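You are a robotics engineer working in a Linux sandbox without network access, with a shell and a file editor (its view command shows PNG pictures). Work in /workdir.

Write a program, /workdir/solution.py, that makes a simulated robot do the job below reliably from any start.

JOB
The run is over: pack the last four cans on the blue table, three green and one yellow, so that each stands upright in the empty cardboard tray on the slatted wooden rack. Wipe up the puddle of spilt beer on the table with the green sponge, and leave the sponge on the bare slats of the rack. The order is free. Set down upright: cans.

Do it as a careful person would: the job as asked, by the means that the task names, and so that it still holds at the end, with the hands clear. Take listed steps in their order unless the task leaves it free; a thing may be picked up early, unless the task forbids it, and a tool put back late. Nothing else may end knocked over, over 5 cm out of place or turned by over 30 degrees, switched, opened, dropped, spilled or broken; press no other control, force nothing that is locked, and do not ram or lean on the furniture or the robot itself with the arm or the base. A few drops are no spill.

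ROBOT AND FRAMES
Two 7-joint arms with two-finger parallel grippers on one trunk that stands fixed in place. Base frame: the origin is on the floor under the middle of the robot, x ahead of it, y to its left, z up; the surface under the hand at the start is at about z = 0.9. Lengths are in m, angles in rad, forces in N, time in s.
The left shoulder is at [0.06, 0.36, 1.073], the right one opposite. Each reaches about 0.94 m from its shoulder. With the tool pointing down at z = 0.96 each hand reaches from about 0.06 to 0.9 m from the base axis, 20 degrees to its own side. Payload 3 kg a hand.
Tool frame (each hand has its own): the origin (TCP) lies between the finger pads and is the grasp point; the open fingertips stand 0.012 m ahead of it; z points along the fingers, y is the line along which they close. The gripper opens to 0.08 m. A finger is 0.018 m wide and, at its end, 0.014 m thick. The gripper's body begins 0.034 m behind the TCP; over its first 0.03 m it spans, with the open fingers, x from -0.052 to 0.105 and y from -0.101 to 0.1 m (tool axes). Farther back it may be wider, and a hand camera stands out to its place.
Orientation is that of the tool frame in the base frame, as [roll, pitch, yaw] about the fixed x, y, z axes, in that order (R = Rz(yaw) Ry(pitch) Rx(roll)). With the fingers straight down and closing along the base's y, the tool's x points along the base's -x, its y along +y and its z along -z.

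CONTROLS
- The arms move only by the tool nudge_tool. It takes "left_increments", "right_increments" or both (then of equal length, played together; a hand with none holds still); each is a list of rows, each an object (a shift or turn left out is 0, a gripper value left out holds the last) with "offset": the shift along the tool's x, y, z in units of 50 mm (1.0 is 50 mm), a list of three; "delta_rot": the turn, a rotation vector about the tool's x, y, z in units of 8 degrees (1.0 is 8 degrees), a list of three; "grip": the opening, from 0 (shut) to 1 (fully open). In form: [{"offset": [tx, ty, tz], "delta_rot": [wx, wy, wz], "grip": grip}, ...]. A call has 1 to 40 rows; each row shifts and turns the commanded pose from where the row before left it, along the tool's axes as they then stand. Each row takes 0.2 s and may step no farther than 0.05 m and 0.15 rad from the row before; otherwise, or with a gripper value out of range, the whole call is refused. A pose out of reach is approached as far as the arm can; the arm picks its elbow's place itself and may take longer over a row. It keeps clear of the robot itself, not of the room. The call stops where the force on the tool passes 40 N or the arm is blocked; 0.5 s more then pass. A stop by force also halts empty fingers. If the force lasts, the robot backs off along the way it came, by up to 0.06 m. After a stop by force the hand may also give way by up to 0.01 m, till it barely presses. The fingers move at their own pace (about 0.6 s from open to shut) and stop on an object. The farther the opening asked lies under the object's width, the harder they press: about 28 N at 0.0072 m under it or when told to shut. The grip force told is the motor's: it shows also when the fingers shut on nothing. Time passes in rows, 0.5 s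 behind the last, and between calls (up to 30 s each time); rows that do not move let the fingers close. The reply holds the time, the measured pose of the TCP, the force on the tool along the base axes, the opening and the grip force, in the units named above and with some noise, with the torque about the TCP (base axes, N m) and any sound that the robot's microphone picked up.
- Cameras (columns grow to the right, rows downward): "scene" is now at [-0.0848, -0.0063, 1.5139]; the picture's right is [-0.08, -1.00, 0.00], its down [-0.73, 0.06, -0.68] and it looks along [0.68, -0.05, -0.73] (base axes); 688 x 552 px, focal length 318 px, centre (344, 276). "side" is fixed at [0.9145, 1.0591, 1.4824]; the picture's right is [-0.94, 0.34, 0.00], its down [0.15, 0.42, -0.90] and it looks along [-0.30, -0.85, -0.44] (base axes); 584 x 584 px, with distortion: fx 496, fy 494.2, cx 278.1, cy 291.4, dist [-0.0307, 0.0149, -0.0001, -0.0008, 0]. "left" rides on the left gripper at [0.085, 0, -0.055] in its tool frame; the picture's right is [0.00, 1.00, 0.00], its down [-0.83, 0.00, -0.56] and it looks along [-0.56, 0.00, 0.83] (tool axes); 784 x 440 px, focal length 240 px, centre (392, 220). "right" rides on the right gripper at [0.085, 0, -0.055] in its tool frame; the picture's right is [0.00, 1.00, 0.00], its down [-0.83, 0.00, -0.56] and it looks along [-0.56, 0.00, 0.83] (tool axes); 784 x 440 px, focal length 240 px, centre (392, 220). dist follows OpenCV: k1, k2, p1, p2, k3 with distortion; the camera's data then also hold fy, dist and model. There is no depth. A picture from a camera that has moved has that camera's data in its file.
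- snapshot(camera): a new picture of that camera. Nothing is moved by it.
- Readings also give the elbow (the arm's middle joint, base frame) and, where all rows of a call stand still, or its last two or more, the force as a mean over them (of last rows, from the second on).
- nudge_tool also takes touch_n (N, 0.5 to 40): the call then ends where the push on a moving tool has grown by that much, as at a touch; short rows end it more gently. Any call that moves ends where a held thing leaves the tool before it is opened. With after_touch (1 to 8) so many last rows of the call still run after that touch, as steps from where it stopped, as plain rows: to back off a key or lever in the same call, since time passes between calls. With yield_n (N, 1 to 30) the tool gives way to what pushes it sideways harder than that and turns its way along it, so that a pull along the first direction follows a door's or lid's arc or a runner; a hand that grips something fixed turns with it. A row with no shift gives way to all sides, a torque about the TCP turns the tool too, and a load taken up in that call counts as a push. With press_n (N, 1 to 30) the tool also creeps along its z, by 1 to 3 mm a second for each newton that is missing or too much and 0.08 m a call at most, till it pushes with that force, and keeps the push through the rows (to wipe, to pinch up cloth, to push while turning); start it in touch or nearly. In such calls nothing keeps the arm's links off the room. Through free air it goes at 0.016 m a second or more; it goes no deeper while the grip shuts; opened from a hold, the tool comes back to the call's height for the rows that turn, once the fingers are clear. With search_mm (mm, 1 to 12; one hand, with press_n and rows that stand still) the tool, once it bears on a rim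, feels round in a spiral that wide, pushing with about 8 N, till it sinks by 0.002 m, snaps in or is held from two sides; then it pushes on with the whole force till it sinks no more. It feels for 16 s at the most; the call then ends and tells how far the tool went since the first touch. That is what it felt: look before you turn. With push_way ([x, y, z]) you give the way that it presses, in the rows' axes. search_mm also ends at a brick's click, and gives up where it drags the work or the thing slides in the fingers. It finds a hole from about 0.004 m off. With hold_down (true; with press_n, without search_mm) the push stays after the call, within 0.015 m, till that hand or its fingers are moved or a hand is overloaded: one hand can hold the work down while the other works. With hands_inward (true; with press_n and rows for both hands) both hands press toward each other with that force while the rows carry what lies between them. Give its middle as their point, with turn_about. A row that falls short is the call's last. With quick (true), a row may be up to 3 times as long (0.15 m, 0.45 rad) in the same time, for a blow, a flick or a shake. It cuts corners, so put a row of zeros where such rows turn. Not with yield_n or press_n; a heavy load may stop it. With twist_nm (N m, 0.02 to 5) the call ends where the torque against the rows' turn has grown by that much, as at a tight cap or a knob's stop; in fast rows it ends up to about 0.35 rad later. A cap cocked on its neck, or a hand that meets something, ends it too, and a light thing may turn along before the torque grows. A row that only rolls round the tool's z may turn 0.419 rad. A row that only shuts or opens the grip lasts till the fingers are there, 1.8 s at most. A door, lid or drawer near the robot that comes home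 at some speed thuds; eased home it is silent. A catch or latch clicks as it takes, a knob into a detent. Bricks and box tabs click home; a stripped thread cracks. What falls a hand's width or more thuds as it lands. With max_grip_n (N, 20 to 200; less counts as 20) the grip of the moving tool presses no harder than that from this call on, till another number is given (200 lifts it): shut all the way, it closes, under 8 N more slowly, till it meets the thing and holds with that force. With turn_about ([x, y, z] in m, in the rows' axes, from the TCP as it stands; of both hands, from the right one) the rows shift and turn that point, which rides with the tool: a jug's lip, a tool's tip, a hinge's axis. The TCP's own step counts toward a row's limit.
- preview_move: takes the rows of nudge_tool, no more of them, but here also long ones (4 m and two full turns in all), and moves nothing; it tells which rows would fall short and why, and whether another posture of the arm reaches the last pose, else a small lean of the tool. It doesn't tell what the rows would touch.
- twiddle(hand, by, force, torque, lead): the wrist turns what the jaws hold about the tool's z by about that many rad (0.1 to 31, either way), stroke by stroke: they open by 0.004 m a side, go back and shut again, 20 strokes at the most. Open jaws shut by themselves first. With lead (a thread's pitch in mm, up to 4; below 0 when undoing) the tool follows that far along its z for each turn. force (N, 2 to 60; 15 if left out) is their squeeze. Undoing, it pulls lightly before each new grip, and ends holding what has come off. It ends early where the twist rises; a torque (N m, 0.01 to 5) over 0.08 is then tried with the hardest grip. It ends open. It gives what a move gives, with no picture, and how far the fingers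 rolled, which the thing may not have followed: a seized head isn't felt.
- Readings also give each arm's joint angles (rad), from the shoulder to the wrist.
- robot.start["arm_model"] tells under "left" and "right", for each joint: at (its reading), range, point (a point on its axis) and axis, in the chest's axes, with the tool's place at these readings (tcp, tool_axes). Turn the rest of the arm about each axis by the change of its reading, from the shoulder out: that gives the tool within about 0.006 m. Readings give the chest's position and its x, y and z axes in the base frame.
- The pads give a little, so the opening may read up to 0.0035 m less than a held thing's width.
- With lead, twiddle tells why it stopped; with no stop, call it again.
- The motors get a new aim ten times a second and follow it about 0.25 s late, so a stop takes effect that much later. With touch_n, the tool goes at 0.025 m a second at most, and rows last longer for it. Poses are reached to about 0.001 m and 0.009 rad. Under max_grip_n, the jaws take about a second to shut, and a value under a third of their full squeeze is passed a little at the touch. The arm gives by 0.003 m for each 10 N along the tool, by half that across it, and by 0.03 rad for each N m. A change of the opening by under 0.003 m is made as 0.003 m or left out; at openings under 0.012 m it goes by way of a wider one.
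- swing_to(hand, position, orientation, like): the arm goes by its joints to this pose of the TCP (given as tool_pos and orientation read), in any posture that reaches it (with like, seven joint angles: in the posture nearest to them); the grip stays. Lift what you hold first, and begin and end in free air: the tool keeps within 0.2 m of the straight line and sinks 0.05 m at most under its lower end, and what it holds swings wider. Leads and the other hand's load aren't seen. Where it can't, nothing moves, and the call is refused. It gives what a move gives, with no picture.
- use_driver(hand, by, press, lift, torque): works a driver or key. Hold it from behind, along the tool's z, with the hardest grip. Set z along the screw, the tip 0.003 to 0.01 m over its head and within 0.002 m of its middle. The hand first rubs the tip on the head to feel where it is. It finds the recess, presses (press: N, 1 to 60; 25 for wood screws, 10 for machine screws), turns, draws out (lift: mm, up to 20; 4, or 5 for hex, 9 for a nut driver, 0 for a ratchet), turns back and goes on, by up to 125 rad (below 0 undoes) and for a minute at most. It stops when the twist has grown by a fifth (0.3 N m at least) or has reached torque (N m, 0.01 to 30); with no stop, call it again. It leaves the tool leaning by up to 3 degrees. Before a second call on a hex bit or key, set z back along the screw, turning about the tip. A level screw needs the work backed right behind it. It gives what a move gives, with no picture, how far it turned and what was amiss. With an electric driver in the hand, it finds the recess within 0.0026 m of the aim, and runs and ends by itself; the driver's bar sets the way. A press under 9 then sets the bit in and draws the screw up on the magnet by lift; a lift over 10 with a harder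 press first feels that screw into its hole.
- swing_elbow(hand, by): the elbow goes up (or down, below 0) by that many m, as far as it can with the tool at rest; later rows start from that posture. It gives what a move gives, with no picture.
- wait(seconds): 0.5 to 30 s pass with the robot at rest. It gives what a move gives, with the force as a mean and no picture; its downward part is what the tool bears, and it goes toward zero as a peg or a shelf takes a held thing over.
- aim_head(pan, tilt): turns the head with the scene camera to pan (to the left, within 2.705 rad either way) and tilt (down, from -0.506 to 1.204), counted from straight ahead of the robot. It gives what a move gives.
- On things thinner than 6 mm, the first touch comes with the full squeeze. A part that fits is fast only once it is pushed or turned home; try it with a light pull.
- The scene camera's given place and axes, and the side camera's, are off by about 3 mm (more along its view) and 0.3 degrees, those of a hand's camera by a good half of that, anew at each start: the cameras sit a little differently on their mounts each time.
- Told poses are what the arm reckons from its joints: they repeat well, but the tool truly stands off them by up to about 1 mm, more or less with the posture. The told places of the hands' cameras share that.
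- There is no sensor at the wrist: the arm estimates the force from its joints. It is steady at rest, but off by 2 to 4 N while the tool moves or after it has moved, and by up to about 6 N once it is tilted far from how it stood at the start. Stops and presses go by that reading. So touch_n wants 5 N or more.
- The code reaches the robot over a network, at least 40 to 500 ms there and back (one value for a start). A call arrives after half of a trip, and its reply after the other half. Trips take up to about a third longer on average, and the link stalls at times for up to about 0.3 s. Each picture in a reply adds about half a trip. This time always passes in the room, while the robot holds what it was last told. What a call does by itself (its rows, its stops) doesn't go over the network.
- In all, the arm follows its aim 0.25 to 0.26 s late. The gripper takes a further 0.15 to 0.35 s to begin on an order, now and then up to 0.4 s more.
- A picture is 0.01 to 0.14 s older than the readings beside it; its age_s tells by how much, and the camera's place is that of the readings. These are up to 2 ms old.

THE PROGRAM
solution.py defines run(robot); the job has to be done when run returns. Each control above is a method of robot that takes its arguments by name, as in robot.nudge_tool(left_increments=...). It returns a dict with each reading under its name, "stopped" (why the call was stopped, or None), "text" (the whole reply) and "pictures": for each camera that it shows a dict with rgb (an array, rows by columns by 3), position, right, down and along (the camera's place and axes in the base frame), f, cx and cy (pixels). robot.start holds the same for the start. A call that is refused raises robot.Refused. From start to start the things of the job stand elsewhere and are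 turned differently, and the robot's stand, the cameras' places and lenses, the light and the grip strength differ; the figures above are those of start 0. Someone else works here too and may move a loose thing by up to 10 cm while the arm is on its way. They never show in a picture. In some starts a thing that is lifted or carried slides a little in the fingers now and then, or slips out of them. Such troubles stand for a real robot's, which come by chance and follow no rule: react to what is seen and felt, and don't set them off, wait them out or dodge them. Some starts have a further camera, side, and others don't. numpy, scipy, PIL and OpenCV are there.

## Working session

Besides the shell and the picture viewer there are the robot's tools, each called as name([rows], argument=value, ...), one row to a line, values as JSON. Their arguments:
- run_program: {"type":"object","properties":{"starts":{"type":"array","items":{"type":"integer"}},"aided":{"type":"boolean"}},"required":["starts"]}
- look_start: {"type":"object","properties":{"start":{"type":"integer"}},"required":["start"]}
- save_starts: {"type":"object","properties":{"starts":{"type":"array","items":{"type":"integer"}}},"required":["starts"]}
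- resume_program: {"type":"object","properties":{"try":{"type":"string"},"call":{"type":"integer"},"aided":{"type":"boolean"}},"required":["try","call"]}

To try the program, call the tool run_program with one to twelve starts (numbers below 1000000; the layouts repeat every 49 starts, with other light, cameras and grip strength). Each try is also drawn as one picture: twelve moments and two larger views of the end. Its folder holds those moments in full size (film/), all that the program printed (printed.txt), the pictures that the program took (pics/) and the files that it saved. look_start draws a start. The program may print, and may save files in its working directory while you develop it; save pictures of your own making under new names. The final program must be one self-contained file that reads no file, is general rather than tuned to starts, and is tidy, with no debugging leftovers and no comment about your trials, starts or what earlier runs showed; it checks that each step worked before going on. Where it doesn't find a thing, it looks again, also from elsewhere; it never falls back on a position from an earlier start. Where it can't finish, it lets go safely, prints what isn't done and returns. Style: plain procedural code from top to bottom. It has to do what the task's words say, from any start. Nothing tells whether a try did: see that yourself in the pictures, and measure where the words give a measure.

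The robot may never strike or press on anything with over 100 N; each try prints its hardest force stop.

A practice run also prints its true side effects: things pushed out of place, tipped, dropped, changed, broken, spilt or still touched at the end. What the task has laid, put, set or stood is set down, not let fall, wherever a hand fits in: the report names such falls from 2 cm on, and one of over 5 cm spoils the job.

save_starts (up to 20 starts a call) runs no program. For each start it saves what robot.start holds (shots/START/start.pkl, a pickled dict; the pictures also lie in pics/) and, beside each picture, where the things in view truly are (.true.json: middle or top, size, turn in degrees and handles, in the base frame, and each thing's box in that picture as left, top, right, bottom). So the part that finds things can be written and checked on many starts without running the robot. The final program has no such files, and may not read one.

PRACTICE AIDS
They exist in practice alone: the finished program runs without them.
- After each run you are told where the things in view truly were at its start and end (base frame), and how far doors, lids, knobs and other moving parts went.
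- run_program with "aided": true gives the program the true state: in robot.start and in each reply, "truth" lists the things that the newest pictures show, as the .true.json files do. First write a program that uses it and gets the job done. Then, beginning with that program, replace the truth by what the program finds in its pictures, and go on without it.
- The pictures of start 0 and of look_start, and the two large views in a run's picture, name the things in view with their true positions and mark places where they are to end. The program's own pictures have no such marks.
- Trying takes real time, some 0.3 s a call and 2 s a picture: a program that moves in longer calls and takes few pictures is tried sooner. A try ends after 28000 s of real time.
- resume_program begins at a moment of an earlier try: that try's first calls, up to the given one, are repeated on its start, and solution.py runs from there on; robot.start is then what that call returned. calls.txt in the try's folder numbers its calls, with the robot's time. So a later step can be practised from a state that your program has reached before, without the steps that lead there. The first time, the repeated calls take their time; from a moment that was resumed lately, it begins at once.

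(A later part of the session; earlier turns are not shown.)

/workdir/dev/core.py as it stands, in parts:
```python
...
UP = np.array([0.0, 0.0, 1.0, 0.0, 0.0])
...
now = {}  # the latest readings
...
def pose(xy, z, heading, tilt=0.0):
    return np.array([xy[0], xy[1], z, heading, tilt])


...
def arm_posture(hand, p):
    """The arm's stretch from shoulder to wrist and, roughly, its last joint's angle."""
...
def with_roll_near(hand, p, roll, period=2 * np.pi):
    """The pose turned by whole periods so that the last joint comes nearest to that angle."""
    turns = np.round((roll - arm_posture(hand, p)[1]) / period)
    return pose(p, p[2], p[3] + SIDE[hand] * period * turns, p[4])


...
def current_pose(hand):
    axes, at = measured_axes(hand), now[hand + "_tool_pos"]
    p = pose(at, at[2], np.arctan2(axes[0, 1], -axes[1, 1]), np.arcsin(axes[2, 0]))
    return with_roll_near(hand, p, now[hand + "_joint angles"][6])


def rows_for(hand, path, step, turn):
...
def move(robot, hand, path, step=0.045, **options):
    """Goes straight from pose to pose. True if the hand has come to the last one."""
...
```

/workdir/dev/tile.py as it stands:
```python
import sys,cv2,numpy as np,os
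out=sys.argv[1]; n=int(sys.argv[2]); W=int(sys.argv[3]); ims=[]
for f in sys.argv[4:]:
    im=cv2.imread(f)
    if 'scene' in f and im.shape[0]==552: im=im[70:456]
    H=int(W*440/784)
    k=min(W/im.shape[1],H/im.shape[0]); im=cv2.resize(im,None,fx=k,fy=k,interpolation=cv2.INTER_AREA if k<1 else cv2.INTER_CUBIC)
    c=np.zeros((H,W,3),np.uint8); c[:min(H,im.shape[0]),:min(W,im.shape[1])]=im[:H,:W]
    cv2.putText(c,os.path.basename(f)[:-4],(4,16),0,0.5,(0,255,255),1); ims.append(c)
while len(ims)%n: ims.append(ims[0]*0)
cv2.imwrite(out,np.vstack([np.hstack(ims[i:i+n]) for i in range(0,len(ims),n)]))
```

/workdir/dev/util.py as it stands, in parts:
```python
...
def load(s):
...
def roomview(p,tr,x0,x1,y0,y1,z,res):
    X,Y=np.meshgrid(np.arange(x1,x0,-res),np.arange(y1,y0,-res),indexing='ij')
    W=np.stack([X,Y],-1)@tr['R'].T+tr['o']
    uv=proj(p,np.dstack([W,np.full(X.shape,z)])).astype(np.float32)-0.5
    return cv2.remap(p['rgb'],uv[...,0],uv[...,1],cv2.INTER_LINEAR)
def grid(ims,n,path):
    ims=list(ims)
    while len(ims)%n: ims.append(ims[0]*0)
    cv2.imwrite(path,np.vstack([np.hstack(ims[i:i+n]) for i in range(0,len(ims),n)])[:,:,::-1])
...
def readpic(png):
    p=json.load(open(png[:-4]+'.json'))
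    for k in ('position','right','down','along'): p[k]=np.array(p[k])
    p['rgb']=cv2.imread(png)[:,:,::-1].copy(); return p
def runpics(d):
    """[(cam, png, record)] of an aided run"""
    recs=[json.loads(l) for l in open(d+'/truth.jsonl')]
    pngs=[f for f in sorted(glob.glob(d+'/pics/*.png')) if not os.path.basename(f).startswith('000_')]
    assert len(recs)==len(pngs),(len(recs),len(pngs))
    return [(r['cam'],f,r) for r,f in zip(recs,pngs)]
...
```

run_program(starts=[15,51,85,81], aided=true)

```text
start 15: the program ran to its end; ended at 194 s after 97 calls; force stops 0; side effects: none; picture: runs/012_start15/film.png
truly, at the start (base frame, m): dark ale can middle [0.43, -0.115, 0.978], turned 11.0 degrees; empty tray top [0.862, -0.071, 0.945], turned -89.0 degrees; dark ale can middle [0.436, -0.229, 0.978], turned 5.0 degrees; dark ale can middle [0.448, -0.3, 0.978], turned 38.0 degrees; pilsner can middle [0.602, 0.182, 0.978], turned 97.0 degrees; sponge middle [0.568, 0.322, 0.916]; slatted rack top [0.93, 0.145, 0.942], turned -90.0 degrees; can tab middle [0.591, 0.181, 1.054], turned to -0.0 degrees (shut 0.0, open 85.0); can tab middle [0.428, -0.221, 1.054], turned to -0.0 degrees (shut 0.0, open 85.0); can tab middle [0.44, -0.306, 1.054], turned to -0.0 degrees (shut 0.0, open 85.0); can tab middle [0.42, -0.119, 1.054], turned to -0.0 degrees (shut 0.0, open 85.0); scale power key middle [0.626, -0.196, 0.924], slid to -0.0 (shut 0.0, open 0.002); scale zero key middle [0.68, -0.148, 0.924], slid to -0.0 (shut 0.0, open 0.002); digital scale middle [0.616, -0.13, 0.917], turned 41.0 degrees; empty tray middle [0.862, -0.071, 0.979], turned -89.0 degrees
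truly, at the end (base frame, m): dark ale can middle [0.88, -0.217, 1.023], turned 35.0 degrees; empty tray top [0.862, -0.071, 0.945], turned -89.0 degrees; dark ale can middle [0.785, -0.218, 1.023], turned 61.0 degrees; dark ale can middle [0.782, -0.031, 1.023], turned 125.0 degrees; pilsner can middle [0.786, 0.067, 1.023], turned 47.0 degrees; sponge middle [0.806, 0.361, 0.958]; slatted rack top [0.93, 0.145, 0.942], turned -90.0 degrees; far outfeed clamp knob middle [0.548, -0.74, 1.007], turned to 0.0 degrees (shut 0.0, open 180.0)
truly, parts that move: can tab turns from 0 (shut) to 85 (open) degrees: -0 at the start, -0 to -0 on the way, -0 at the end; can tab turns from 0 (shut) to 85 (open) degrees: -0 at the start, -0 to -0 on the way, -0 at the end; can tab turns from 0 (shut) to 85 (open) degrees: -0 at the start, -0 to -0 on the way, -0 at the end; can tab turns from 0 (shut) to 85 (open) degrees: -0 at the start, -0 to -0 on the way, -0 at the end; scale power key slides from 0 (shut) to 2 (open) mm: -0 at the start, -0 to -0 on the way, -0 at the end; scale zero key slides from 0 (shut) to 2 (open) mm: -0 at the start, -0 to -0 on the way, -0 at the end; far outfeed clamp knob turns from 0 (shut) to 180 (open) degrees: 0 at the start, 0 to 0 on the way, 0 at the end; can tab turns from 0 (shut) to 85 (open) degrees: -0 at the start, -0 to -0 on the way, -0 at the end
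Done: the cans stand in the tray, the table is dry and the sponge lies on the slats.

start 51: the program ran to its end; ended at 179 s after 97 calls; force stops 0; side effects: none; picture: runs/012_start51/film.png
truly, at the start (base frame, m): dark ale can middle [0.386, -0.212, 0.978], turned -124.0 degrees; empty tray top [0.812, -0.171, 0.945], turned -89.0 degrees; dark ale can middle [0.386, -0.329, 0.978], turned 5.0 degrees; dark ale can middle [0.398, -0.4, 0.978], turned 38.0 degrees; pilsner can middle [0.398, 0.157, 0.978], turned -50.0 degrees; sponge middle [0.498, 0.339, 0.916]; slatted rack top [0.88, 0.045, 0.942], turned -90.0 degrees; can tab middle [0.378, -0.321, 1.054], turned to -0.0 degrees (shut 0.0, open 85.0); can tab middle [0.39, -0.406, 1.054], turned to -0.0 degrees (shut 0.0, open 85.0); can tab middle [0.39, -0.202, 1.054], turned to -0.0 degrees (shut 0.0, open 85.0); can tab middle [0.406, 0.164, 1.054], turned to -0.0 degrees (shut 0.0, open 85.0); scale power key middle [0.576, -0.295, 0.924], slid to -0.0 (shut 0.0, open 0.002); digital scale middle [0.566, -0.23, 0.917], turned 41.0 degrees; scale zero key middle [0.63, -0.248, 0.924], slid to -0.0 (shut 0.0, open 0.002); empty tray middle [0.812, -0.171, 0.979], turned -89.0 degrees
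truly, at the end (base frame, m): dark ale can middle [0.733, -0.322, 1.023], turned -148.0 degrees; empty tray top [0.812, -0.171, 0.945], turned -89.0 degrees; dark ale can middle [0.729, -0.133, 1.023], turned 29.0 degrees; dark ale can middle [0.732, -0.219, 1.023], turned 62.0 degrees; pilsner can middle [0.73, -0.035, 1.023], turned -114.0 degrees; sponge middle [0.778, 0.359, 0.958]; slatted rack top [0.88, 0.045, 0.942], turned -90.0 degrees; near outfeed clamp knob middle [0.302, -0.84, 1.007], turned to 0.0 degrees (shut 0.0, open 180.0); far outfeed clamp knob middle [0.498, -0.84, 1.007], turned to 0.0 degrees (shut 0.0, open 180.0)
truly, parts that move: can tab turns from 0 (shut) to 85 (open) degrees: -0 at the start, -0 to -0 on the way, -0 at the end; can tab turns from 0 (shut) to 85 (open) degrees: -0 at the start, -0 to -0 on the way, -0 at the end; can tab turns from 0 (shut) to 85 (open) degrees: -0 at the start, -0 to -0 on the way, -0 at the end; can tab turns from 0 (shut) to 85 (open) degrees: -0 at the start, -0 to -0 on the way, -0 at the end; scale power key slides from 0 (shut) to 2 (open) mm: -0 at the start, -0 to -0 on the way, -0 at the end; scale zero key slides from 0 (shut) to 2 (open) mm: -0 at the start, -0 to -0 on the way, -0 at the end; near outfeed clamp knob turns from 0 (shut) to 180 (open) degrees: 0 at the start, 0 to 0 on the way, 0 at the end; far outfeed clamp knob turns from 0 (shut) to 180 (open) degrees: 0 at the start, 0 to 0 on the way, 0 at the end
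Done: the cans stand in the tray, the table is dry and the sponge lies on the slats.

start 85: the program ran to its end; ended at 284 s after 161 calls; force stops 0; side effects: sponge was laid on the spill, not wiped over it; picture: runs/012_start85/film.png
truly, at the start (base frame, m): dark ale can middle [0.428, 0.197, 0.978], turned -38.0 degrees; empty tray top [0.695, 0.524, 0.945], turned -44.0 degrees; dark ale can middle [0.506, 0.111, 0.978], turned 50.0 degrees; dark ale can middle [0.564, 0.07, 0.978], turned 83.0 degrees; pilsner can middle [0.353, 0.479, 0.978], turned -32.0 degrees; sponge middle [0.196, 0.619, 0.916]; slatted rack top [0.59, 0.725, 0.942], turned -45.0 degrees; can tab middle [0.495, 0.111, 1.054], turned to -0.0 degrees (shut 0.0, open 85.0); can tab middle [0.563, 0.059, 1.054], turned to -0.0 degrees (shut 0.0, open 85.0); can tab middle [0.418, 0.203, 1.054], turned to -0.0 degrees (shut 0.0, open 85.0); can tab middle [0.358, 0.488, 1.054], turned to -0.0 degrees (shut 0.0, open 85.0); scale power key middle [0.616, 0.269, 0.924], slid to -0.0 (shut 0.0, open 0.002); digital scale middle [0.563, 0.309, 0.917], turned 86.0 degrees; empty tray middle [0.695, 0.524, 0.979], turned -44.0 degrees; scale zero key middle [0.621, 0.341, 0.924], slid to -0.0 (shut 0.0, open 0.002)
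truly, at the end (base frame, m): dark ale can middle [0.738, 0.37, 1.023], turned -23.0 degrees; empty tray top [0.695, 0.524, 0.945], turned -44.0 degrees; dark ale can middle [0.669, 0.439, 1.023], turned 106.0 degrees; dark ale can middle [0.605, 0.499, 1.023], turned 163.0 degrees; pilsner can middle [0.534, 0.569, 1.023], turned -32.0 degrees; sponge middle [0.339, 0.741, 0.958]; slatted rack top [0.59, 0.725, 0.942], turned -45.0 degrees; can tab middle [0.539, 0.578, 1.099], turned to -0.0 degrees (shut 0.0, open 85.0); can tab middle [0.615, 0.496, 1.099], turned to -0.0 degrees (shut 0.0, open 85.0)
truly, parts that move: can tab turns from 0 (shut) to 85 (open) degrees: -0 at the start, -0 to -0 on the way, -0 at the end; can tab turns from 0 (shut) to 85 (open) degrees: -0 at the start, -0 to -0 on the way, -0 at the end; can tab turns from 0 (shut) to 85 (open) degrees: -0 at the start, -0 to -0 on the way, -0 at the end; can tab turns from 0 (shut) to 85 (open) degrees: -0 at the start, -0 to -0 on the way, -0 at the end; scale power key slides from 0 (shut) to 2 (open) mm: -0 at the start, -0 to -0 on the way, -0 at the end; scale zero key slides from 0 (shut) to 2 (open) mm: -0 at the start, -0 to -0 on the way, -0 at the end; can tab turns from 0 (shut) to 85 (open) degrees: -0 at the start, -0 to -0 on the way, -0 at the end; can tab turns from 0 (shut) to 85 (open) degrees: -0 at the start, -0 to -0 on the way, -0 at the end
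Not done: the puddle was not seen to be wiped up.
Not done: the sponge does not lie on the rack's slats.

start 81: the program ran to its end; ended at 198 s after 97 calls; force stops 0; side effects: none; picture: runs/012_start81/film.png
truly, at the start (base frame, m): dark ale can middle [0.497, -0.013, 0.978], turned -89.0 degrees; empty tray top [0.912, 0.029, 0.945], turned -89.0 degrees; dark ale can middle [0.486, -0.129, 0.978], turned 5.0 degrees; dark ale can middle [0.498, -0.2, 0.978], turned 38.0 degrees; pilsner can middle [0.685, 0.288, 0.978], turned 109.0 degrees; sponge middle [0.533, 0.289, 0.916]; slatted rack top [0.98, 0.245, 0.942], turned -90.0 degrees; can tab middle [0.478, -0.121, 1.054], turned to -0.0 degrees (shut 0.0, open 85.0); can tab middle [0.675, 0.284, 1.054], turned to -0.0 degrees (shut 0.0, open 85.0); can tab middle [0.49, -0.206, 1.054], turned to -0.0 degrees (shut 0.0, open 85.0); can tab middle [0.495, -0.003, 1.054], turned to -0.0 degrees (shut 0.0, open 85.0); scale power key middle [0.676, -0.096, 0.924], slid to -0.0 (shut 0.0, open 0.002); digital scale middle [0.666, -0.03, 0.917], turned 41.0 degrees; scale zero key middle [0.73, -0.048, 0.924], slid to -0.0 (shut 0.0, open 0.002)
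truly, at the end (base frame, m): dark ale can middle [0.837, 0.075, 1.023], turned -89.0 degrees; empty tray top [0.912, 0.029, 0.945], turned -89.0 degrees; dark ale can middle [0.833, -0.011, 1.023], turned 101.0 degrees; dark ale can middle [0.833, -0.111, 1.023], turned 110.0 degrees; pilsner can middle [0.834, 0.175, 1.023], turned 30.0 degrees; sponge middle [0.833, 0.377, 0.958]; slatted rack top [0.98, 0.245, 0.942], turned -90.0 degrees; near outfeed clamp knob middle [0.402, -0.64, 1.007], turned to 0.0 degrees (shut 0.0, open 180.0); far outfeed clamp knob middle [0.598, -0.64, 1.007], turned to 0.0 degrees (shut 0.0, open 180.0)
truly, parts that move: can tab turns from 0 (shut) to 85 (open) degrees: -0 at the start, -0 to -0 on the way, -0 at the end; can tab turns from 0 (shut) to 85 (open) degrees: -0 at the start, -0 to -0 on the way, -0 at the end; can tab turns from 0 (shut) to 85 (open) degrees: -0 at the start, -0 to -0 on the way, -0 at the end; can tab turns from 0 (shut) to 85 (open) degrees: -0 at the start, -0 to -0 on the way, -0 at the end; scale power key slides from 0 (shut) to 2 (open) mm: -0 at the start, -0 to -0 on the way, -0 at the end; scale zero key slides from 0 (shut) to 2 (open) mm: -0 at the start, -0 to -0 on the way, -0 at the end; near outfeed clamp knob turns from 0 (shut) to 180 (open) degrees: 0 at the start, 0 to 0 on the way, 0 at the end; far outfeed clamp knob turns from 0 (shut) to 180 (open) degrees: 0 at the start, 0 to 0 on the way, 0 at the end
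Done: the cans stand in the tray, the table is dry and the sponge lies on the slats.
```

```bash
cd /workdir/runs; for d in 012_*; do echo == $d; grep -n "left the\|slip\|pack_can\|thud" $d/log.txt | cut -c1-330; done; grep swing_elbow 012_start85/log.txt | head -20 | cut -c1-150; sed -n '/find_puddle/,$p' 012_start85/log.txt | grep -v "find_sponges -> ()" | cut -c1-170 | head -70
```

```text
== 012_start15
32:[49.0] pack_can -> True
57:[81.1] pack_can -> True
82:[111.4] pack_can -> True
107:[143.6] pack_can -> True
== 012_start51
32:[48.8] pack_can -> True
57:[76.6] pack_can -> True
82:[104.8] pack_can -> True
107:[132.3] pack_can -> True
== 012_start81
32:[46.9] pack_can -> True
57:[80.8] pack_can -> True
82:[112.5] pack_can -> True
107:[146.9] pack_can -> True
== 012_start85
32:[49.9] pack_can -> True
57:[85.9] pack_can -> True
82:[118.2] pack_can -> True
107:[147.4] pack_can -> True
[2.5] #2 swing_elbow ([-0.0562, 0.3311, 1.377], [0.1539, -0.2639, 1.3711], None)
[7.6] #4 swing_elbow ([-0.0559, 0.332, 1.3769], [-0.0399, -0.413, 1.3789], None)
[18.1] #9 swing_elbow ([-0.0279, 0.2999, 1.3821], [-0.0399, -0.413, 1.3789], None)
[54.0] #24 swing_elbow ([-0.0189, 0.2951, 1.383], [-0.0399, -0.413, 1.3789], None)
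[89.0] #40 swing_elbow ([-0.0239, 0.3011, 1.3828], [-0.0399, -0.413, 1.3789], None)
[121.7] #56 swing_elbow ([-0.0211, 0.297, 1.3829], [-0.0399, -0.413, 1.3789], None)
[150.0] #72 swing_elbow ([-0.026, 0.3002, 1.3819], [-0.0399, -0.413, 1.3789], None)
[189.1] #96 swing_elbow ([-0.034, 0.3099, 1.3821], [-0.0399, -0.413, 1.3789], None)
[231.0] #118 swing_elbow ([0.0422, 0.253, 1.381], [-0.0399, -0.413, 1.3789], None)
[244.6] #128 swing_elbow ([0.04, 0.2519, 1.3811], [-0.0399, -0.413, 1.3789], None)
[255.5] #138 swing_elbow ([0.039, 0.2521, 1.381], [-0.0399, -0.413, 1.3789], None)
[268.6] #148 swing_elbow ([0.042, 0.254, 1.3809], [-0.0399, -0.413, 1.3789], None)
[281.6] #158 swing_elbow ([0.0418, 0.252, 1.3812], [-0.0399, -0.413, 1.3789], None)
[151.1] find_puddle -> (<992 pts [0.348 0.321]>, <1493 pts [0.345 0.325]>)
[151.1] #76 snapshot scene
[151.1] find_sponge -> None
[151.1] #77 snapshot left
[151.1] find_sponges -> ([0.1933, 0.6174, 2.3192, 0.9])
[151.1] find_sponge -> [0.1933, 0.6174, 2.3192, 0.9]
[151.1] #78 snapshot scene
[151.1] find_rack_spot -> None
[151.1] #79 snapshot left
[151.1] find_rack_spot -> [0.5006, 0.8253, 0.963, 0.802, 0.0]
[151.1] #80 left 8  [0.1938, 0.6184, 1.0012] F [0.8, 1.7, 1.3] w 0.08 0.1 E [-0.0578, 0.242, 1.3539]  
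[157.1] #81 snapshot left
[157.1] find_sponges -> ([0.1928, 0.6174, 2.3178, 0.9])
[157.1] #82 left 1  [0.192, 0.6171, 0.9807] F [0.9, 0.9, 0.3] w 0.08 0.0 E [-0.052, 0.25, 1.3591]  
[158.4] #83 left 12 {'touch_n': 8} [0.1932, 0.6183, 0.9212] F [0.7, 4.3, 0.6] w 0.08 0.0 E [-0.0471, 0.3092, 1.3771]  
[161.5] #84 left 1  [0.1933, 0.6185, 0.9213] F [1.0, 3.5, 1.3] w 0.0269 14.3 E [-0.0471, 0.3092, 1.3771]  
[163.7] #85 left 4  [0.1928, 0.6174, 1.0208] F [1.0, 3.2, 0.0] w 0.0267 14.3 E [-0.1002, 0.2581, 1.3392]  
[165.4] pick_sponge -> [0.1928, 0.6174, 2.3178, 0.9]
[165.4] #86 left 13  [0.3136, 0.3724, 0.9505] F [-0.2, 2.4, 1.9] w 0.0267 14.0 E [-0.0969, 0.616, 1.2008]  
[169.2] #87 left 2 {'touch_n': 8} [0.313, 0.3719, 0.9446] F [1.2, 1.1, -0.2] w 0.0267 14.2 E [-0.0919, 0.627, 1.1843]  
[170.3] #88 left 14 {'touch_n': 5} [0.313, 0.372, 0.9447] F [1.3, 1.2, -0.3] w 0.0267 14.1 E [-0.0919, 0.627, 1.1843]  
[173.8] lower_till_touch -> 0.0237
[173.8] #89 left 3  [0.3123, 0.3721, 1.0208] F [1.4, 1.5, -0.7] w 0.0267 14.0 E [-0.087, 0.6321, 1.1779]  
[175.2] #90 left 12  [0.5, 0.8251, 0.9989] F [2.1, 3.0, -0.1] w 0.0267 14.2 E [0.047, 0.6721, 1.1689]  
[178.2] #91 left 4 {'touch_n': 8} [0.5007, 0.8259, 0.9824] F [2.0, 1.4, 0.6] w 0.0267 14.1 E [0.0469, 0.674, 1.163]  
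[179.7] #92 left 13 {'touch_n': 5} [0.5006, 0.8258, 0.9621] F [2.0, 0.6, 1.5] w 0.0269 14.6 E [0.0459, 0.6759, 1.156] STOP stopped in row 12 (left hand): the force on the
[182.8] lower_till_touch -> -0.0009
[182.8] #93 left 1  [0.5006, 0.8257, 0.9618] F [2.2, 0.6, -0.5] w 0.08 0.0 E [0.0459, 0.6759, 1.156]  
[184.3] #94 left 7  [0.5008, 0.8263, 1.1691] F [0.6, 1.6, -0.4] w 0.08 0.1 E [0.0859, 0.6398, 1.2389]  
[186.5] #95 left 9  [0.2723, 0.6511, 1.301] F [0.3, 1.2, 0.4] w 0.08 0.1 E [-0.121, 0.5288, 1.2859]  
[189.1] #96 swing_elbow ([-0.034, 0.3099, 1.3821], [-0.0399, -0.413, 1.3789], None)
[191.5] #97 snapshot scene
[191.5] find_sponges -> ([0.5526, 0.8862, 0.8157, 0.9])
[191.5] find_sponges -> ([0.5091, 0.8281, 0.8288, 0.942])
[191.5] find_sponge -> [0.5091, 0.8281, 0.8288, 0.942]
[191.5] #98 snapshot scene
[191.5] beer_is_gone -> False
[191.5] #99 snapshot scene
[191.5] find_rack_spot -> None
[191.5] #100 snapshot left
[191.5] find_rack_spot -> [0.3406, 0.7403, 0.963, 0.802, 0.0]
[191.5] #101 left 18  [0.5084, 0.8287, 1.0438] F [0.6, 2.2, 1.7] w 0.08 0.1 E [0.19, 0.4848, 1.345]  
[197.2] #102 snapshot left
[197.2] find_sponges -> ([0.4999, 0.8224, 0.8124, 0.942])
[197.2] #103 left 1  [0.4999, 0.8223, 1.0225] F [1.3, 1.5, 1.9] w 0.08 0.1 E [0.1861, 0.4818, 1.3479]  
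[198.6] #104 left 12 {'touch_n': 8} [0.4999, 0.8231, 0.9619] F [1.0, 2.9, -0.5] w 0.08 0.0 E [0.198, 0.4981, 1.3349]  
[201.7] #105 left 1  [0.4998, 0.8231, 0.9627] F [1.0, 2.9, -0.1] w 0.0262 15.1 E [0.1971, 0.498, 1.3351]  
[204.2] #106 left 4  [0.5003, 0.8213, 1.0624] F [1.3, 2.9, 0.7] w 0.0269 13.8 E [0.178, 0.4773, 1.3541]  
[205.8] pick_sponge -> [0.4999, 0.8224, 0.8124, 0.942]
[205.8] #107 left 25  [0.3052, 0.3719, 0.951] F [1.2, 2.2, 0.0] w 0.0269 13.9 E [-0.0551, 0.0591, 1.125]  
[212.1] #108 left 3 {'touch_n': 8} [0.3039, 0.3717, 0.9421] F [1.5, 1.5, 0.0] w 0.0269 14.6 E [-0.034, 0.048, 1.053]  
[213.4] #109 left 13 {'touch_n': 5} [0.3054, 0.3726, 0.9345] F [-0.3, 1.5, 0.1] w 0.0269 14.2 E [-0.0319, 0.048, 1.049]  
[215.0] lower_till_touch -> 0.0135
[215.0] #110 left 24 {'press_n': 5} [0.3057, 0.3715, 0.9336] F [1.7, 1.7, -0.6] w 0.0269 14.0 E [-0.033, 0.0479, 1.049]  
[215.9] #111 left 3  [0.3039, 0.3716, 1.0204] F [1.5, 1.6, 1.5] w 0.0269 14.4 E [-0.0541, 0.064, 1.151]  
[217.2] #112 left 10  [0.3407, 0.7406, 0.9982] F [2.8, 3.4, -1.2] w 0.0269 14.2 E [0.1142, 0.372, 1.3948]  
[220.0] #113 left 4 {'touch_n': 8} [0.341, 0.7405, 0.9826] F [1.5, 1.2, 0.7] w 0.0269 14.1 E [0.113, 0.383, 1.3939]  
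[221.5] #114 left 13 {'touch_n': 5} [0.3412, 0.7409, 0.9605] F [0.1, 1.8, 2.9] w 0.0271 14.3 E [0.1119, 0.4022, 1.393] STOP stopped in row 12 (left hand): the force on th
[224.7] lower_till_touch -> -0.0025
[224.7] #115 left 1  [0.3406, 0.741, 0.9603] F [1.0, 1.2, 0.7] w 0.08 0.0 E [0.1119, 0.4022, 1.393]  
[226.4] #116 left 7  [0.3409, 0.7405, 1.1697] F [2.8, 1.7, -0.8] w 0.08 0.1 E [0.111, 0.3189, 1.3928]  
[228.5] #117 left 9  [0.2723, 0.6506, 1.3006] F [0.9, 2.8, 0.0] w 0.08 0.0 E [0.1433, 0.2191, 1.3562]  
[231.0] #118 swing_elbow ([0.0422, 0.253, 1.381], [-0.0399, -0.413, 1.3789], None)
[232.7] #119 snapshot scene
[232.7] find_sponge -> None
[232.7] #120 snapshot left
[232.7] find_sponges -> ([0.349, 0.7407, 0.7854, 0.9])
[232.7] find_sponge -> [0.349, 0.7407, 0.7854, 0.9]
[232.7] #121 snapshot scene
[232.7] beer_is_gone -> False
```

```bash
cd /workdir/dev; grep -n "#8[3-9]\|^8[3-9]\|^9[0-9]" ../runs/012_start85/calls.txt | head -20 | cut -c1-150; sed -n '/pick_sponge -> \[/,+7p' ../runs/009_start85/log.txt | cut -c1-150 | head -9; python - <<'E'
import pickle
st=pickle.load(open('/workdir/shots/36/start.pkl','rb'))
print(st['head pan, tilt']); 
for j in st['arm_model']['left']['joints'] if isinstance(st['arm_model']['left'],dict) and 'joints' in st['arm_model']['left'] else st['arm_model']['left']: print(j)
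E
```

```text
83:83 161.5 s nudge_tool
84:84 163.7 s nudge_tool
85:85 165.4 s nudge_tool
86:86 169.2 s nudge_tool
87:87 170.3 s nudge_tool
88:88 173.8 s nudge_tool
89:89 175.2 s nudge_tool
90:90 178.2 s nudge_tool
91:91 179.7 s nudge_tool
92:92 182.8 s nudge_tool
93:93 184.3 s nudge_tool
94:94 186.5 s nudge_tool
95:95 189.1 s nudge_tool
96:96 191.5 s swing_elbow
97:97 191.6 s snapshot
98:98 192.1 s snapshot
99:99 192.4 s snapshot
[233.5] pick_sponge -> [0.1989, 0.6181, 2.3086, 0.9]
[233.5] #149 left 36  [0.3046, 0.3702, 0.9514] F [2.2, 2.7, 1.0] w 0.0269 13.6  
[243.7] #150 left 3 {'touch_n': 8} [0.3052, 0.369, 0.9415] F [1.9, 1.6, -0.6] w 0.0269 14.3  
[245.8] #151 left 13 {'touch_n': 5} [0.3071, 0.3691, 0.9281] F [1.0, 2.4, 0.1] w 0.0269 13.6  
[247.9] lower_till_touch -> 0.0071
[247.9] #152 left 21 {'press_n': 5} [0.3079, 0.3695, 0.9269] F [1.6, 1.6, 0.5] w 0.0269 13.5  
[248.8] #153 left 4  [0.3049, 0.3701, 1.0211] F [1.2, 2.6, -0.6] w 0.0269 13.8  
[250.4] #154 left 10  [0.4244, 0.7306, 0.9966] F [0.3, 2.0, 0.2] w 0.0269 14.1  
[277.0] pick_sponge -> [0.4205, 0.7325, 0.7854, 0.942]
[0.447, 0.871]
at
range
point
axis
slides
tcp
tool_axes
```

```bash
cd /workdir/dev; python - <<'E'
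import pickle, numpy as np
st=pickle.load(open('/workdir/shots/36/start.pkl','rb'))
for h in ('left','right'):
  m=st['arm_model'][h]
  for k in m: print(h,k,np.round(np.array(m[k],float),3).tolist())
E
sed -n '/\[277.0\] pick_sponge/,+7p' ../runs/009_start85/log.txt | cut -c1-150; grep -h -A8 "press_n" ../runs/007_start36/log.txt 2>/dev/null| head; ls ../runs/007_start36
```

```text
left at [-0.343, -0.635, -0.093, 2.145, -0.055, 1.629, -0.421]
left range [[-2.862, 2.862], [-1.728, 1.728], [-2.862, 2.862], [0.105, 3.037], [-2.862, 2.862], [-0.576, 3.124], [-3.648, 2.077]]
left point [[0.06, 0.36, 0.0], [0.06, 0.36, 0.0], [-0.116, 0.297, 0.254], [-0.057, 0.326, 0.303], [0.287, 0.485, 0.408], [0.287, 0.485, 0.408], [0.367, 0.521, 0.301]]
left axis [[0.0, 0.0, -1.0], [-0.337, 0.942, 0.0], [0.558, 0.2, -0.805], [-0.406, 0.912, -0.055], [-0.911, -0.408, -0.059], [-0.409, 0.912, -0.0], [-0.001, 0.0, 1.0]]
left slides [0.0, 0.0, 0.0, 0.0, 0.0, 0.0, 0.0]
left tcp [0.367, 0.521, 0.201]
left tool_axes [[-1.0, -0.001, -0.001], [-0.001, 1.0, -0.0], [0.001, -0.0, -1.0]]
right at [0.651, 0.022, 0.08, 1.721, -0.001, 1.398, 0.731]
right range [[-2.862, 2.862], [-1.728, 1.728], [-2.862, 2.862], [0.105, 3.037], [-2.862, 2.862], [-0.576, 3.124], [-3.648, 2.077]]
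right point [[0.06, -0.36, 0.0], [0.06, -0.36, 0.0], [0.066, -0.356, 0.316], [0.127, -0.301, 0.314], [0.419, -0.039, 0.33], [0.419, -0.039, 0.33], [0.485, 0.02, 0.222]]
right axis [[0.0, 0.0, 1.0], [-0.606, 0.796, 0.0], [0.017, 0.013, 1.0], [-0.668, 0.744, 0.002], [0.733, 0.658, -0.172], [-0.668, 0.744, 0.001], [-0.0, 0.001, -1.0]]
right slides [0.0, 0.0, 0.0, 0.0, 0.0, 0.0, 0.0]
right tcp [0.485, 0.02, 0.122]
right tool_axes [[-1.0, -0.001, 0.0], [-0.001, 1.0, 0.001], [-0.0, 0.001, -1.0]]
[277.0] pick_sponge -> [0.4205, 0.7325, 0.7854, 0.942]
[277.0] #169 left 11  [0.312, 0.3804, 0.9497] F [1.5, 0.6, 0.8] w 0.0267 14.2  
[280.1] #170 left 2 {'touch_n': 8} [0.3093, 0.3812, 0.941] F [0.5, 1.1, -0.7] w 0.0267 14.1  
[282.0] #171 left 13 {'touch_n': 5} [0.3094, 0.3806, 0.9223] F [0.9, 2.6, 0.5] w 0.0267 14.1 STOP stopped in row 10 (left hand): the force on the tool
[284.7] lower_till_touch -> 0.0013
[284.7] #172 left 22 {'press_n': 5} [0.3104, 0.341, 0.9199] F [3.8, 0.6, 4.1] w 0.0267 14.2  
[289.4] #173 left 4  [0.3075, 0.3417, 1.0197] F [0.9, 0.5, 0.1] w 0.0267 14.1  
[290.9] #174 left 12  [0.3225, 0.8313, 0.9987] F [0.5, 1.6, 0.2] w 0.0267 14.0  
calls.txt
film
film.png
pics
printed.txt
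solution.py
```

```bash
cd /workdir/dev; cat > exp_near.py <<'E'

def st(tag, hand): print(tag, now[hand + '_tool_pos'], now[hand + '_joint angles'], now[hand + '_elbow'], now['stopped'])
def run(robot):
    now.update(robot.start); hand='left'
    st('start',hand)
    home=current_pose(hand)
    for name,xy in (('farleft',(0.313,0.372)),('nearleft',(0.297,0.356))):
      for hd in (0.8, 0.8+np.pi, 0.8+np.pi/2, 0.8-np.pi/2):
        p=with_roll_near(hand,pose(xy,0.921,hd),-0.8)
        print(name,round(hd,2),np.round(arm_posture(hand,p),2),robot.preview_move(left_increments=rows_for(hand,[p+0.1*UP,p],0.3,0.6))['text'][:330])
    for hd in (0.8,0.8+np.pi):
        p=with_roll_near(hand,pose((0.30,0.36),0.935,hd),-0.8)
        move(robot,hand,[p+0.1*UP,p]); st('at',hand)
        move(robot,hand,[p+0.1*UP,home]); now.update(robot.swing_elbow(hand=hand,by=0.2)); st('home',hand)
E
cat core.py exp_near.py > ../solution.py
```

```text
(no output)
```

resume_program(try="012_start85", call=85, aided=true)

```text
start 85: the program ran to its end; ended at 186 s after 14 calls; force stops 0; side effects: sponge is still touched; sponge was laid on the spill, not wiped over it; picture: runs/013_start85/film.png
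truly, at the start (base frame, m): dark ale can middle [0.428, 0.197, 0.978], turned -38.0 degrees; empty tray top [0.695, 0.524, 0.945], turned -44.0 degrees; dark ale can middle [0.506, 0.111, 0.978], turned 50.0 degrees; dark ale can middle [0.564, 0.07, 0.978], turned 83.0 degrees; pilsner can middle [0.353, 0.479, 0.978], turned -32.0 degrees; sponge middle [0.196, 0.619, 0.916]; slatted rack top [0.59, 0.725, 0.942], turned -45.0 degrees; can tab middle [0.495, 0.111, 1.054], turned to -0.0 degrees (shut 0.0, open 85.0); can tab middle [0.563, 0.059, 1.054], turned to -0.0 degrees (shut 0.0, open 85.0); can tab middle [0.418, 0.203, 1.054], turned to -0.0 degrees (shut 0.0, open 85.0); can tab middle [0.358, 0.488, 1.054], turned to -0.0 degrees (shut 0.0, open 85.0); scale power key middle [0.616, 0.269, 0.924], slid to -0.0 (shut 0.0, open 0.002); digital scale middle [0.563, 0.309, 0.917], turned 86.0 degrees; empty tray middle [0.695, 0.524, 0.979], turned -44.0 degrees; scale zero key middle [0.621, 0.341, 0.924], slid to -0.0 (shut 0.0, open 0.002)
truly, at the end (base frame, m): dark ale can middle [0.738, 0.37, 1.023], turned -23.0 degrees; empty tray top [0.695, 0.524, 0.945], turned -44.0 degrees; dark ale can middle [0.669, 0.439, 1.023], turned 106.0 degrees; dark ale can middle [0.605, 0.499, 1.023], turned 163.0 degrees; pilsner can middle [0.534, 0.568, 1.023], turned -30.0 degrees; sponge middle [0.194, 0.617, 1.014]; slatted rack top [0.59, 0.725, 0.942], turned -45.0 degrees; can tab middle [0.539, 0.577, 1.099], turned to -0.0 degrees (shut 0.0, open 85.0); emergency stop middle [0.133, 1.019, 0.985], slid to 0.0 (shut 0.0, open 0.007); green start button middle [0.03, 1.03, 0.967], slid to -0.0 (shut 0.0, open 0.005); can tab middle [0.615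, 0.496, 1.099], turned to -0.0 degrees (shut 0.0, open 85.0)
truly, parts that move: can tab turns from 0 (shut) to 85 (open) degrees: -0 at the start, -0 to -0 on the way, -0 at the end; can tab turns from 0 (shut) to 85 (open) degrees: -0 at the start, -0 to -0 on the way, -0 at the end; can tab turns from 0 (shut) to 85 (open) degrees: -0 at the start, -0 to -0 on the way, -0 at the end; can tab turns from 0 (shut) to 85 (open) degrees: -0 at the start, -0 to -0 on the way, -0 at the end; scale power key slides from 0 (shut) to 2 (open) mm: -0 at the start, -0 to -0 on the way, -0 at the end; scale zero key slides from 0 (shut) to 2 (open) mm: -0 at the start, -0 to -0 on the way, -0 at the end; can tab turns from 0 (shut) to 85 (open) degrees: -0 at the start, -0 to -0 on the way, -0 at the end; can tab turns from 0 (shut) to 85 (open) degrees: -0 at the start, -0 to -0 on the way, -0 at the end
start [0.1928, 0.6173, 1.0208] [-0.73, -0.85, -0.377, 2.894, -0.319, 1.091, -1.663] [-0.0999, 0.2579, 1.339] None
farleft 0.8 [ 0.17 -2.39] every row is in reach
farleft 3.94 [0.17 0.75] every row is in reach
farleft 2.37 [ 0.17 -0.82] every row is in reach
farleft -0.77 [0.17 2.32] every row is in reach
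nearleft 0.8 [ 0.16 -2.32] left hand would fall short: row 4 (row 4: joint 2, 4 at its end (1 is at the shoulder); short by 0.031 m and 0.0 rad; no clear posture reaches the last pose from here; it does with the tool turned by [0.175, 0.192, 0.0] rad about the base axes)
nearleft 3.94 [0.16 0.82] left hand would fall short: row 4 (row 4: joint 2, 4 at its end (1 is at the shoulder); short by 0.031 m and 0.0 rad; no clear posture reaches the last pose from here; it does with the tool turned by [-0.175, -0.192, 0.0] rad about the base axes)
nearleft 2.37 [ 0.16 -0.75] left hand would fall short: row 2 (row 2: joint 2, 4 at its end (1 is at the shoulder); short by 0.031 m and 0.0 rad; no clear posture reaches the last pose from here; it does with the tool turned by [-0.192, 0.175, 0.0] rad about the base axes)
nearleft -0.77 [ 0.16 -3.9 ] left hand would fall short: row 7 (row 7: the arm would meet the robot's body; short by 0.044 m and 0.0 rad; no clear posture reaches the last pose from here; it does with the tool turned by [0.192, -0.175, 0.0] rad about the base axes)
at [0.3025, 0.36, 0.9449] [-0.986, -1.717, 1.218, 3.033, 1.234, 1.751, -3.222] [-0.0501, 0.053, 1.0549] None
home [0.1925, 0.6183, 1.0213] [-1.363, -0.831, 0.281, 2.901, 0.232, 1.065, -2.117] [0.0451, 0.1789, 1.3449] None
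at [0.3018, 0.3594, 0.9443] [-0.986, -1.724, 1.222, 3.033, 1.237, 1.761, -0.082] [-0.0501, 0.0528, 1.0531] None
home [0.1932, 0.6179, 1.0201] [-1.229, -0.808, 0.143, 2.906, 0.117, 1.044, -2.023] [0.013, 0.1939, 1.35] None
```

```bash
cd /workdir/dev; cat > t1.py <<'E'
from data import *
import util
ims=[]
d='012_start51'; _,tr=load(2)
rs=[x for x in runpics('/workdir/runs/'+d) if x[0]=='right']
for cam,f,r in (rs[0],rs[3]):
    p=readpic(f); print(f,np.round(tr['R'].T@(p['position'][:2]-tr['o']),3),p['position'][2])
    for z in (0.95,1.0):
        a=roomview(p,tr,.28,.68,-.56,-.2,z,.001).copy()
        for x in (.3,.4,.5,.6): cv2.line(a,(0,int((.68-x)*1000)),(360,int((.68-x)*1000)),(255,0,0),1)
        for y in (-.3,-.4,-.5): cv2.line(a,(int((-.2-y)*1000),0),(int((-.2-y)*1000),400),(255,0,0),1)
        ims.append(a)
util.grid(ims,4,'m1.png')
E
python t1.py
```

```text
/workdir/runs/012_start51/pics/009_right.png [ 0.73  -0.146] 1.3948
/workdir/runs/012_start51/pics/056_right.png [ 0.441 -0.443] 1.1416
```

View /workdir/dev/m1.png

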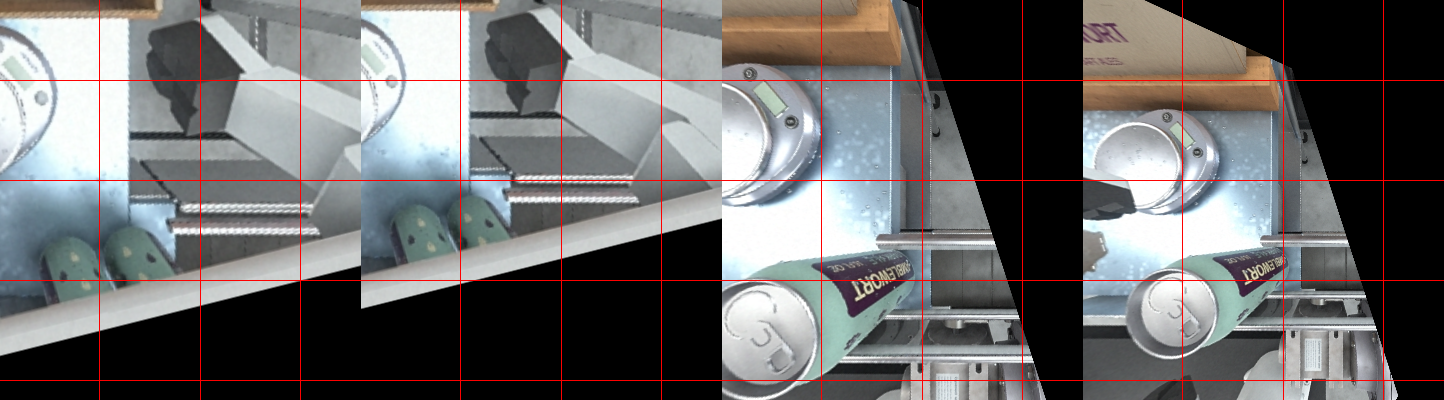

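```bash
cd /workdir/dev; cut -c1-260 ../runs/011_start1/printed.txt | grep -v "^\[("; cd ../runs/011_start1/pics;  python ../../../dev/tile.py /workdir/dev/a.png 2 640 023_left.png 079_left.png
```

```text
preview every row is in reach
at [0.48, 0.1083, 1.0371] [2.0, -0.1, 1.0] [-0.04, 0.29, 0.36] 0.0795 [-1.122, -0.956, 1.59, 1.991, 0.236, 1.464, 1.826] [0.022, 0.091, 1.2539] None
laid [0.4799, 0.2784, 0.9341] [-1.6, -1.3, -1.0] [0.19, -0.05, -0.07] 0.0657 [-0.848, -0.045, 0.785, 2.559, 1.045, 1.018, 0.74] [0.1329, 0.354, 1.3908] None
grasp [0.481, 0.2777, 0.9344] [-0.1, -1.4, 3.9] [0.34, -0.01, -0.08] 0.0797 [-0.557, -0.037, 0.497, 2.559, 1.035, 1.002, 0.749] [0.132, 0.3591, 1.391] None
half [0.4798, 0.216, 1.0213] [-2.2, 0.0, -2.5] [-0.02, -0.08, 0.05] 0.0651 [-0.606, -0.407, 0.904, 2.471, 0.405, 0.963, 1.592] [0.033, 0.2622, 1.383] None
stood [0.48, 0.1897, 1.0333] [-1.5, -1.2, -0.1] [0.12, -0.02, 0.01] 0.015 [-0.682, -0.419, 1.072, 2.375, 0.213, 1.051, 1.798] [0.034, 0.2461, 1.378] stopped in row 4 (left hand): the held thing left the tool; the commanded pose is now the measured one
preview every row is in reach
at [0.4802, 0.3319, 1.0383] [-1.3, -2.0, 2.2] [0.31, -0.21, 0.05] 0.0798 [-0.112, -0.237, -0.103, 2.485, 0.782, 1.213, -2.185] [0.065, 0.3689, 1.3992] None
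laid [0.4799, 0.1586, 0.9381] [-1.5, -2.0, 9.9] [-0.64, -0.76, -0.04] 0.0657 [-0.017, 0.3, 0.728, 2.157, -0.775, 1.445, -0.44] [0.213, 0.3078, 1.3568] None
grasp [0.4804, 0.1605, 0.9401] [1.4, -1.2, 1.6] [-0.06, 0.28, 0.21] 0.0795 [-0.119, 0.335, 0.836, 2.143, -0.796, 1.489, -0.442] [0.2219, 0.3179, 1.353] stopped in row 11 (left hand): the force on the tool changed by as much as was asked; the commanded pose now
half [0.4799, 0.225, 1.021] [-1.8, -3.0, -1.8] [0.34, -0.08, 0.1] 0.065 [-0.304, -0.305, 0.607, 2.48, 0.192, 0.932, -1.401] [0.0449, 0.3059, 1.395] None
stood [0.4807, 0.3319, 1.0388] [-1.1, -2.7, 0.3] [0.41, -0.25, -0.05] 0.065 [-0.284, -0.234, 0.061, 2.478, 0.817, 1.244, -2.215] [0.0681, 0.3569, 1.3991] None
```

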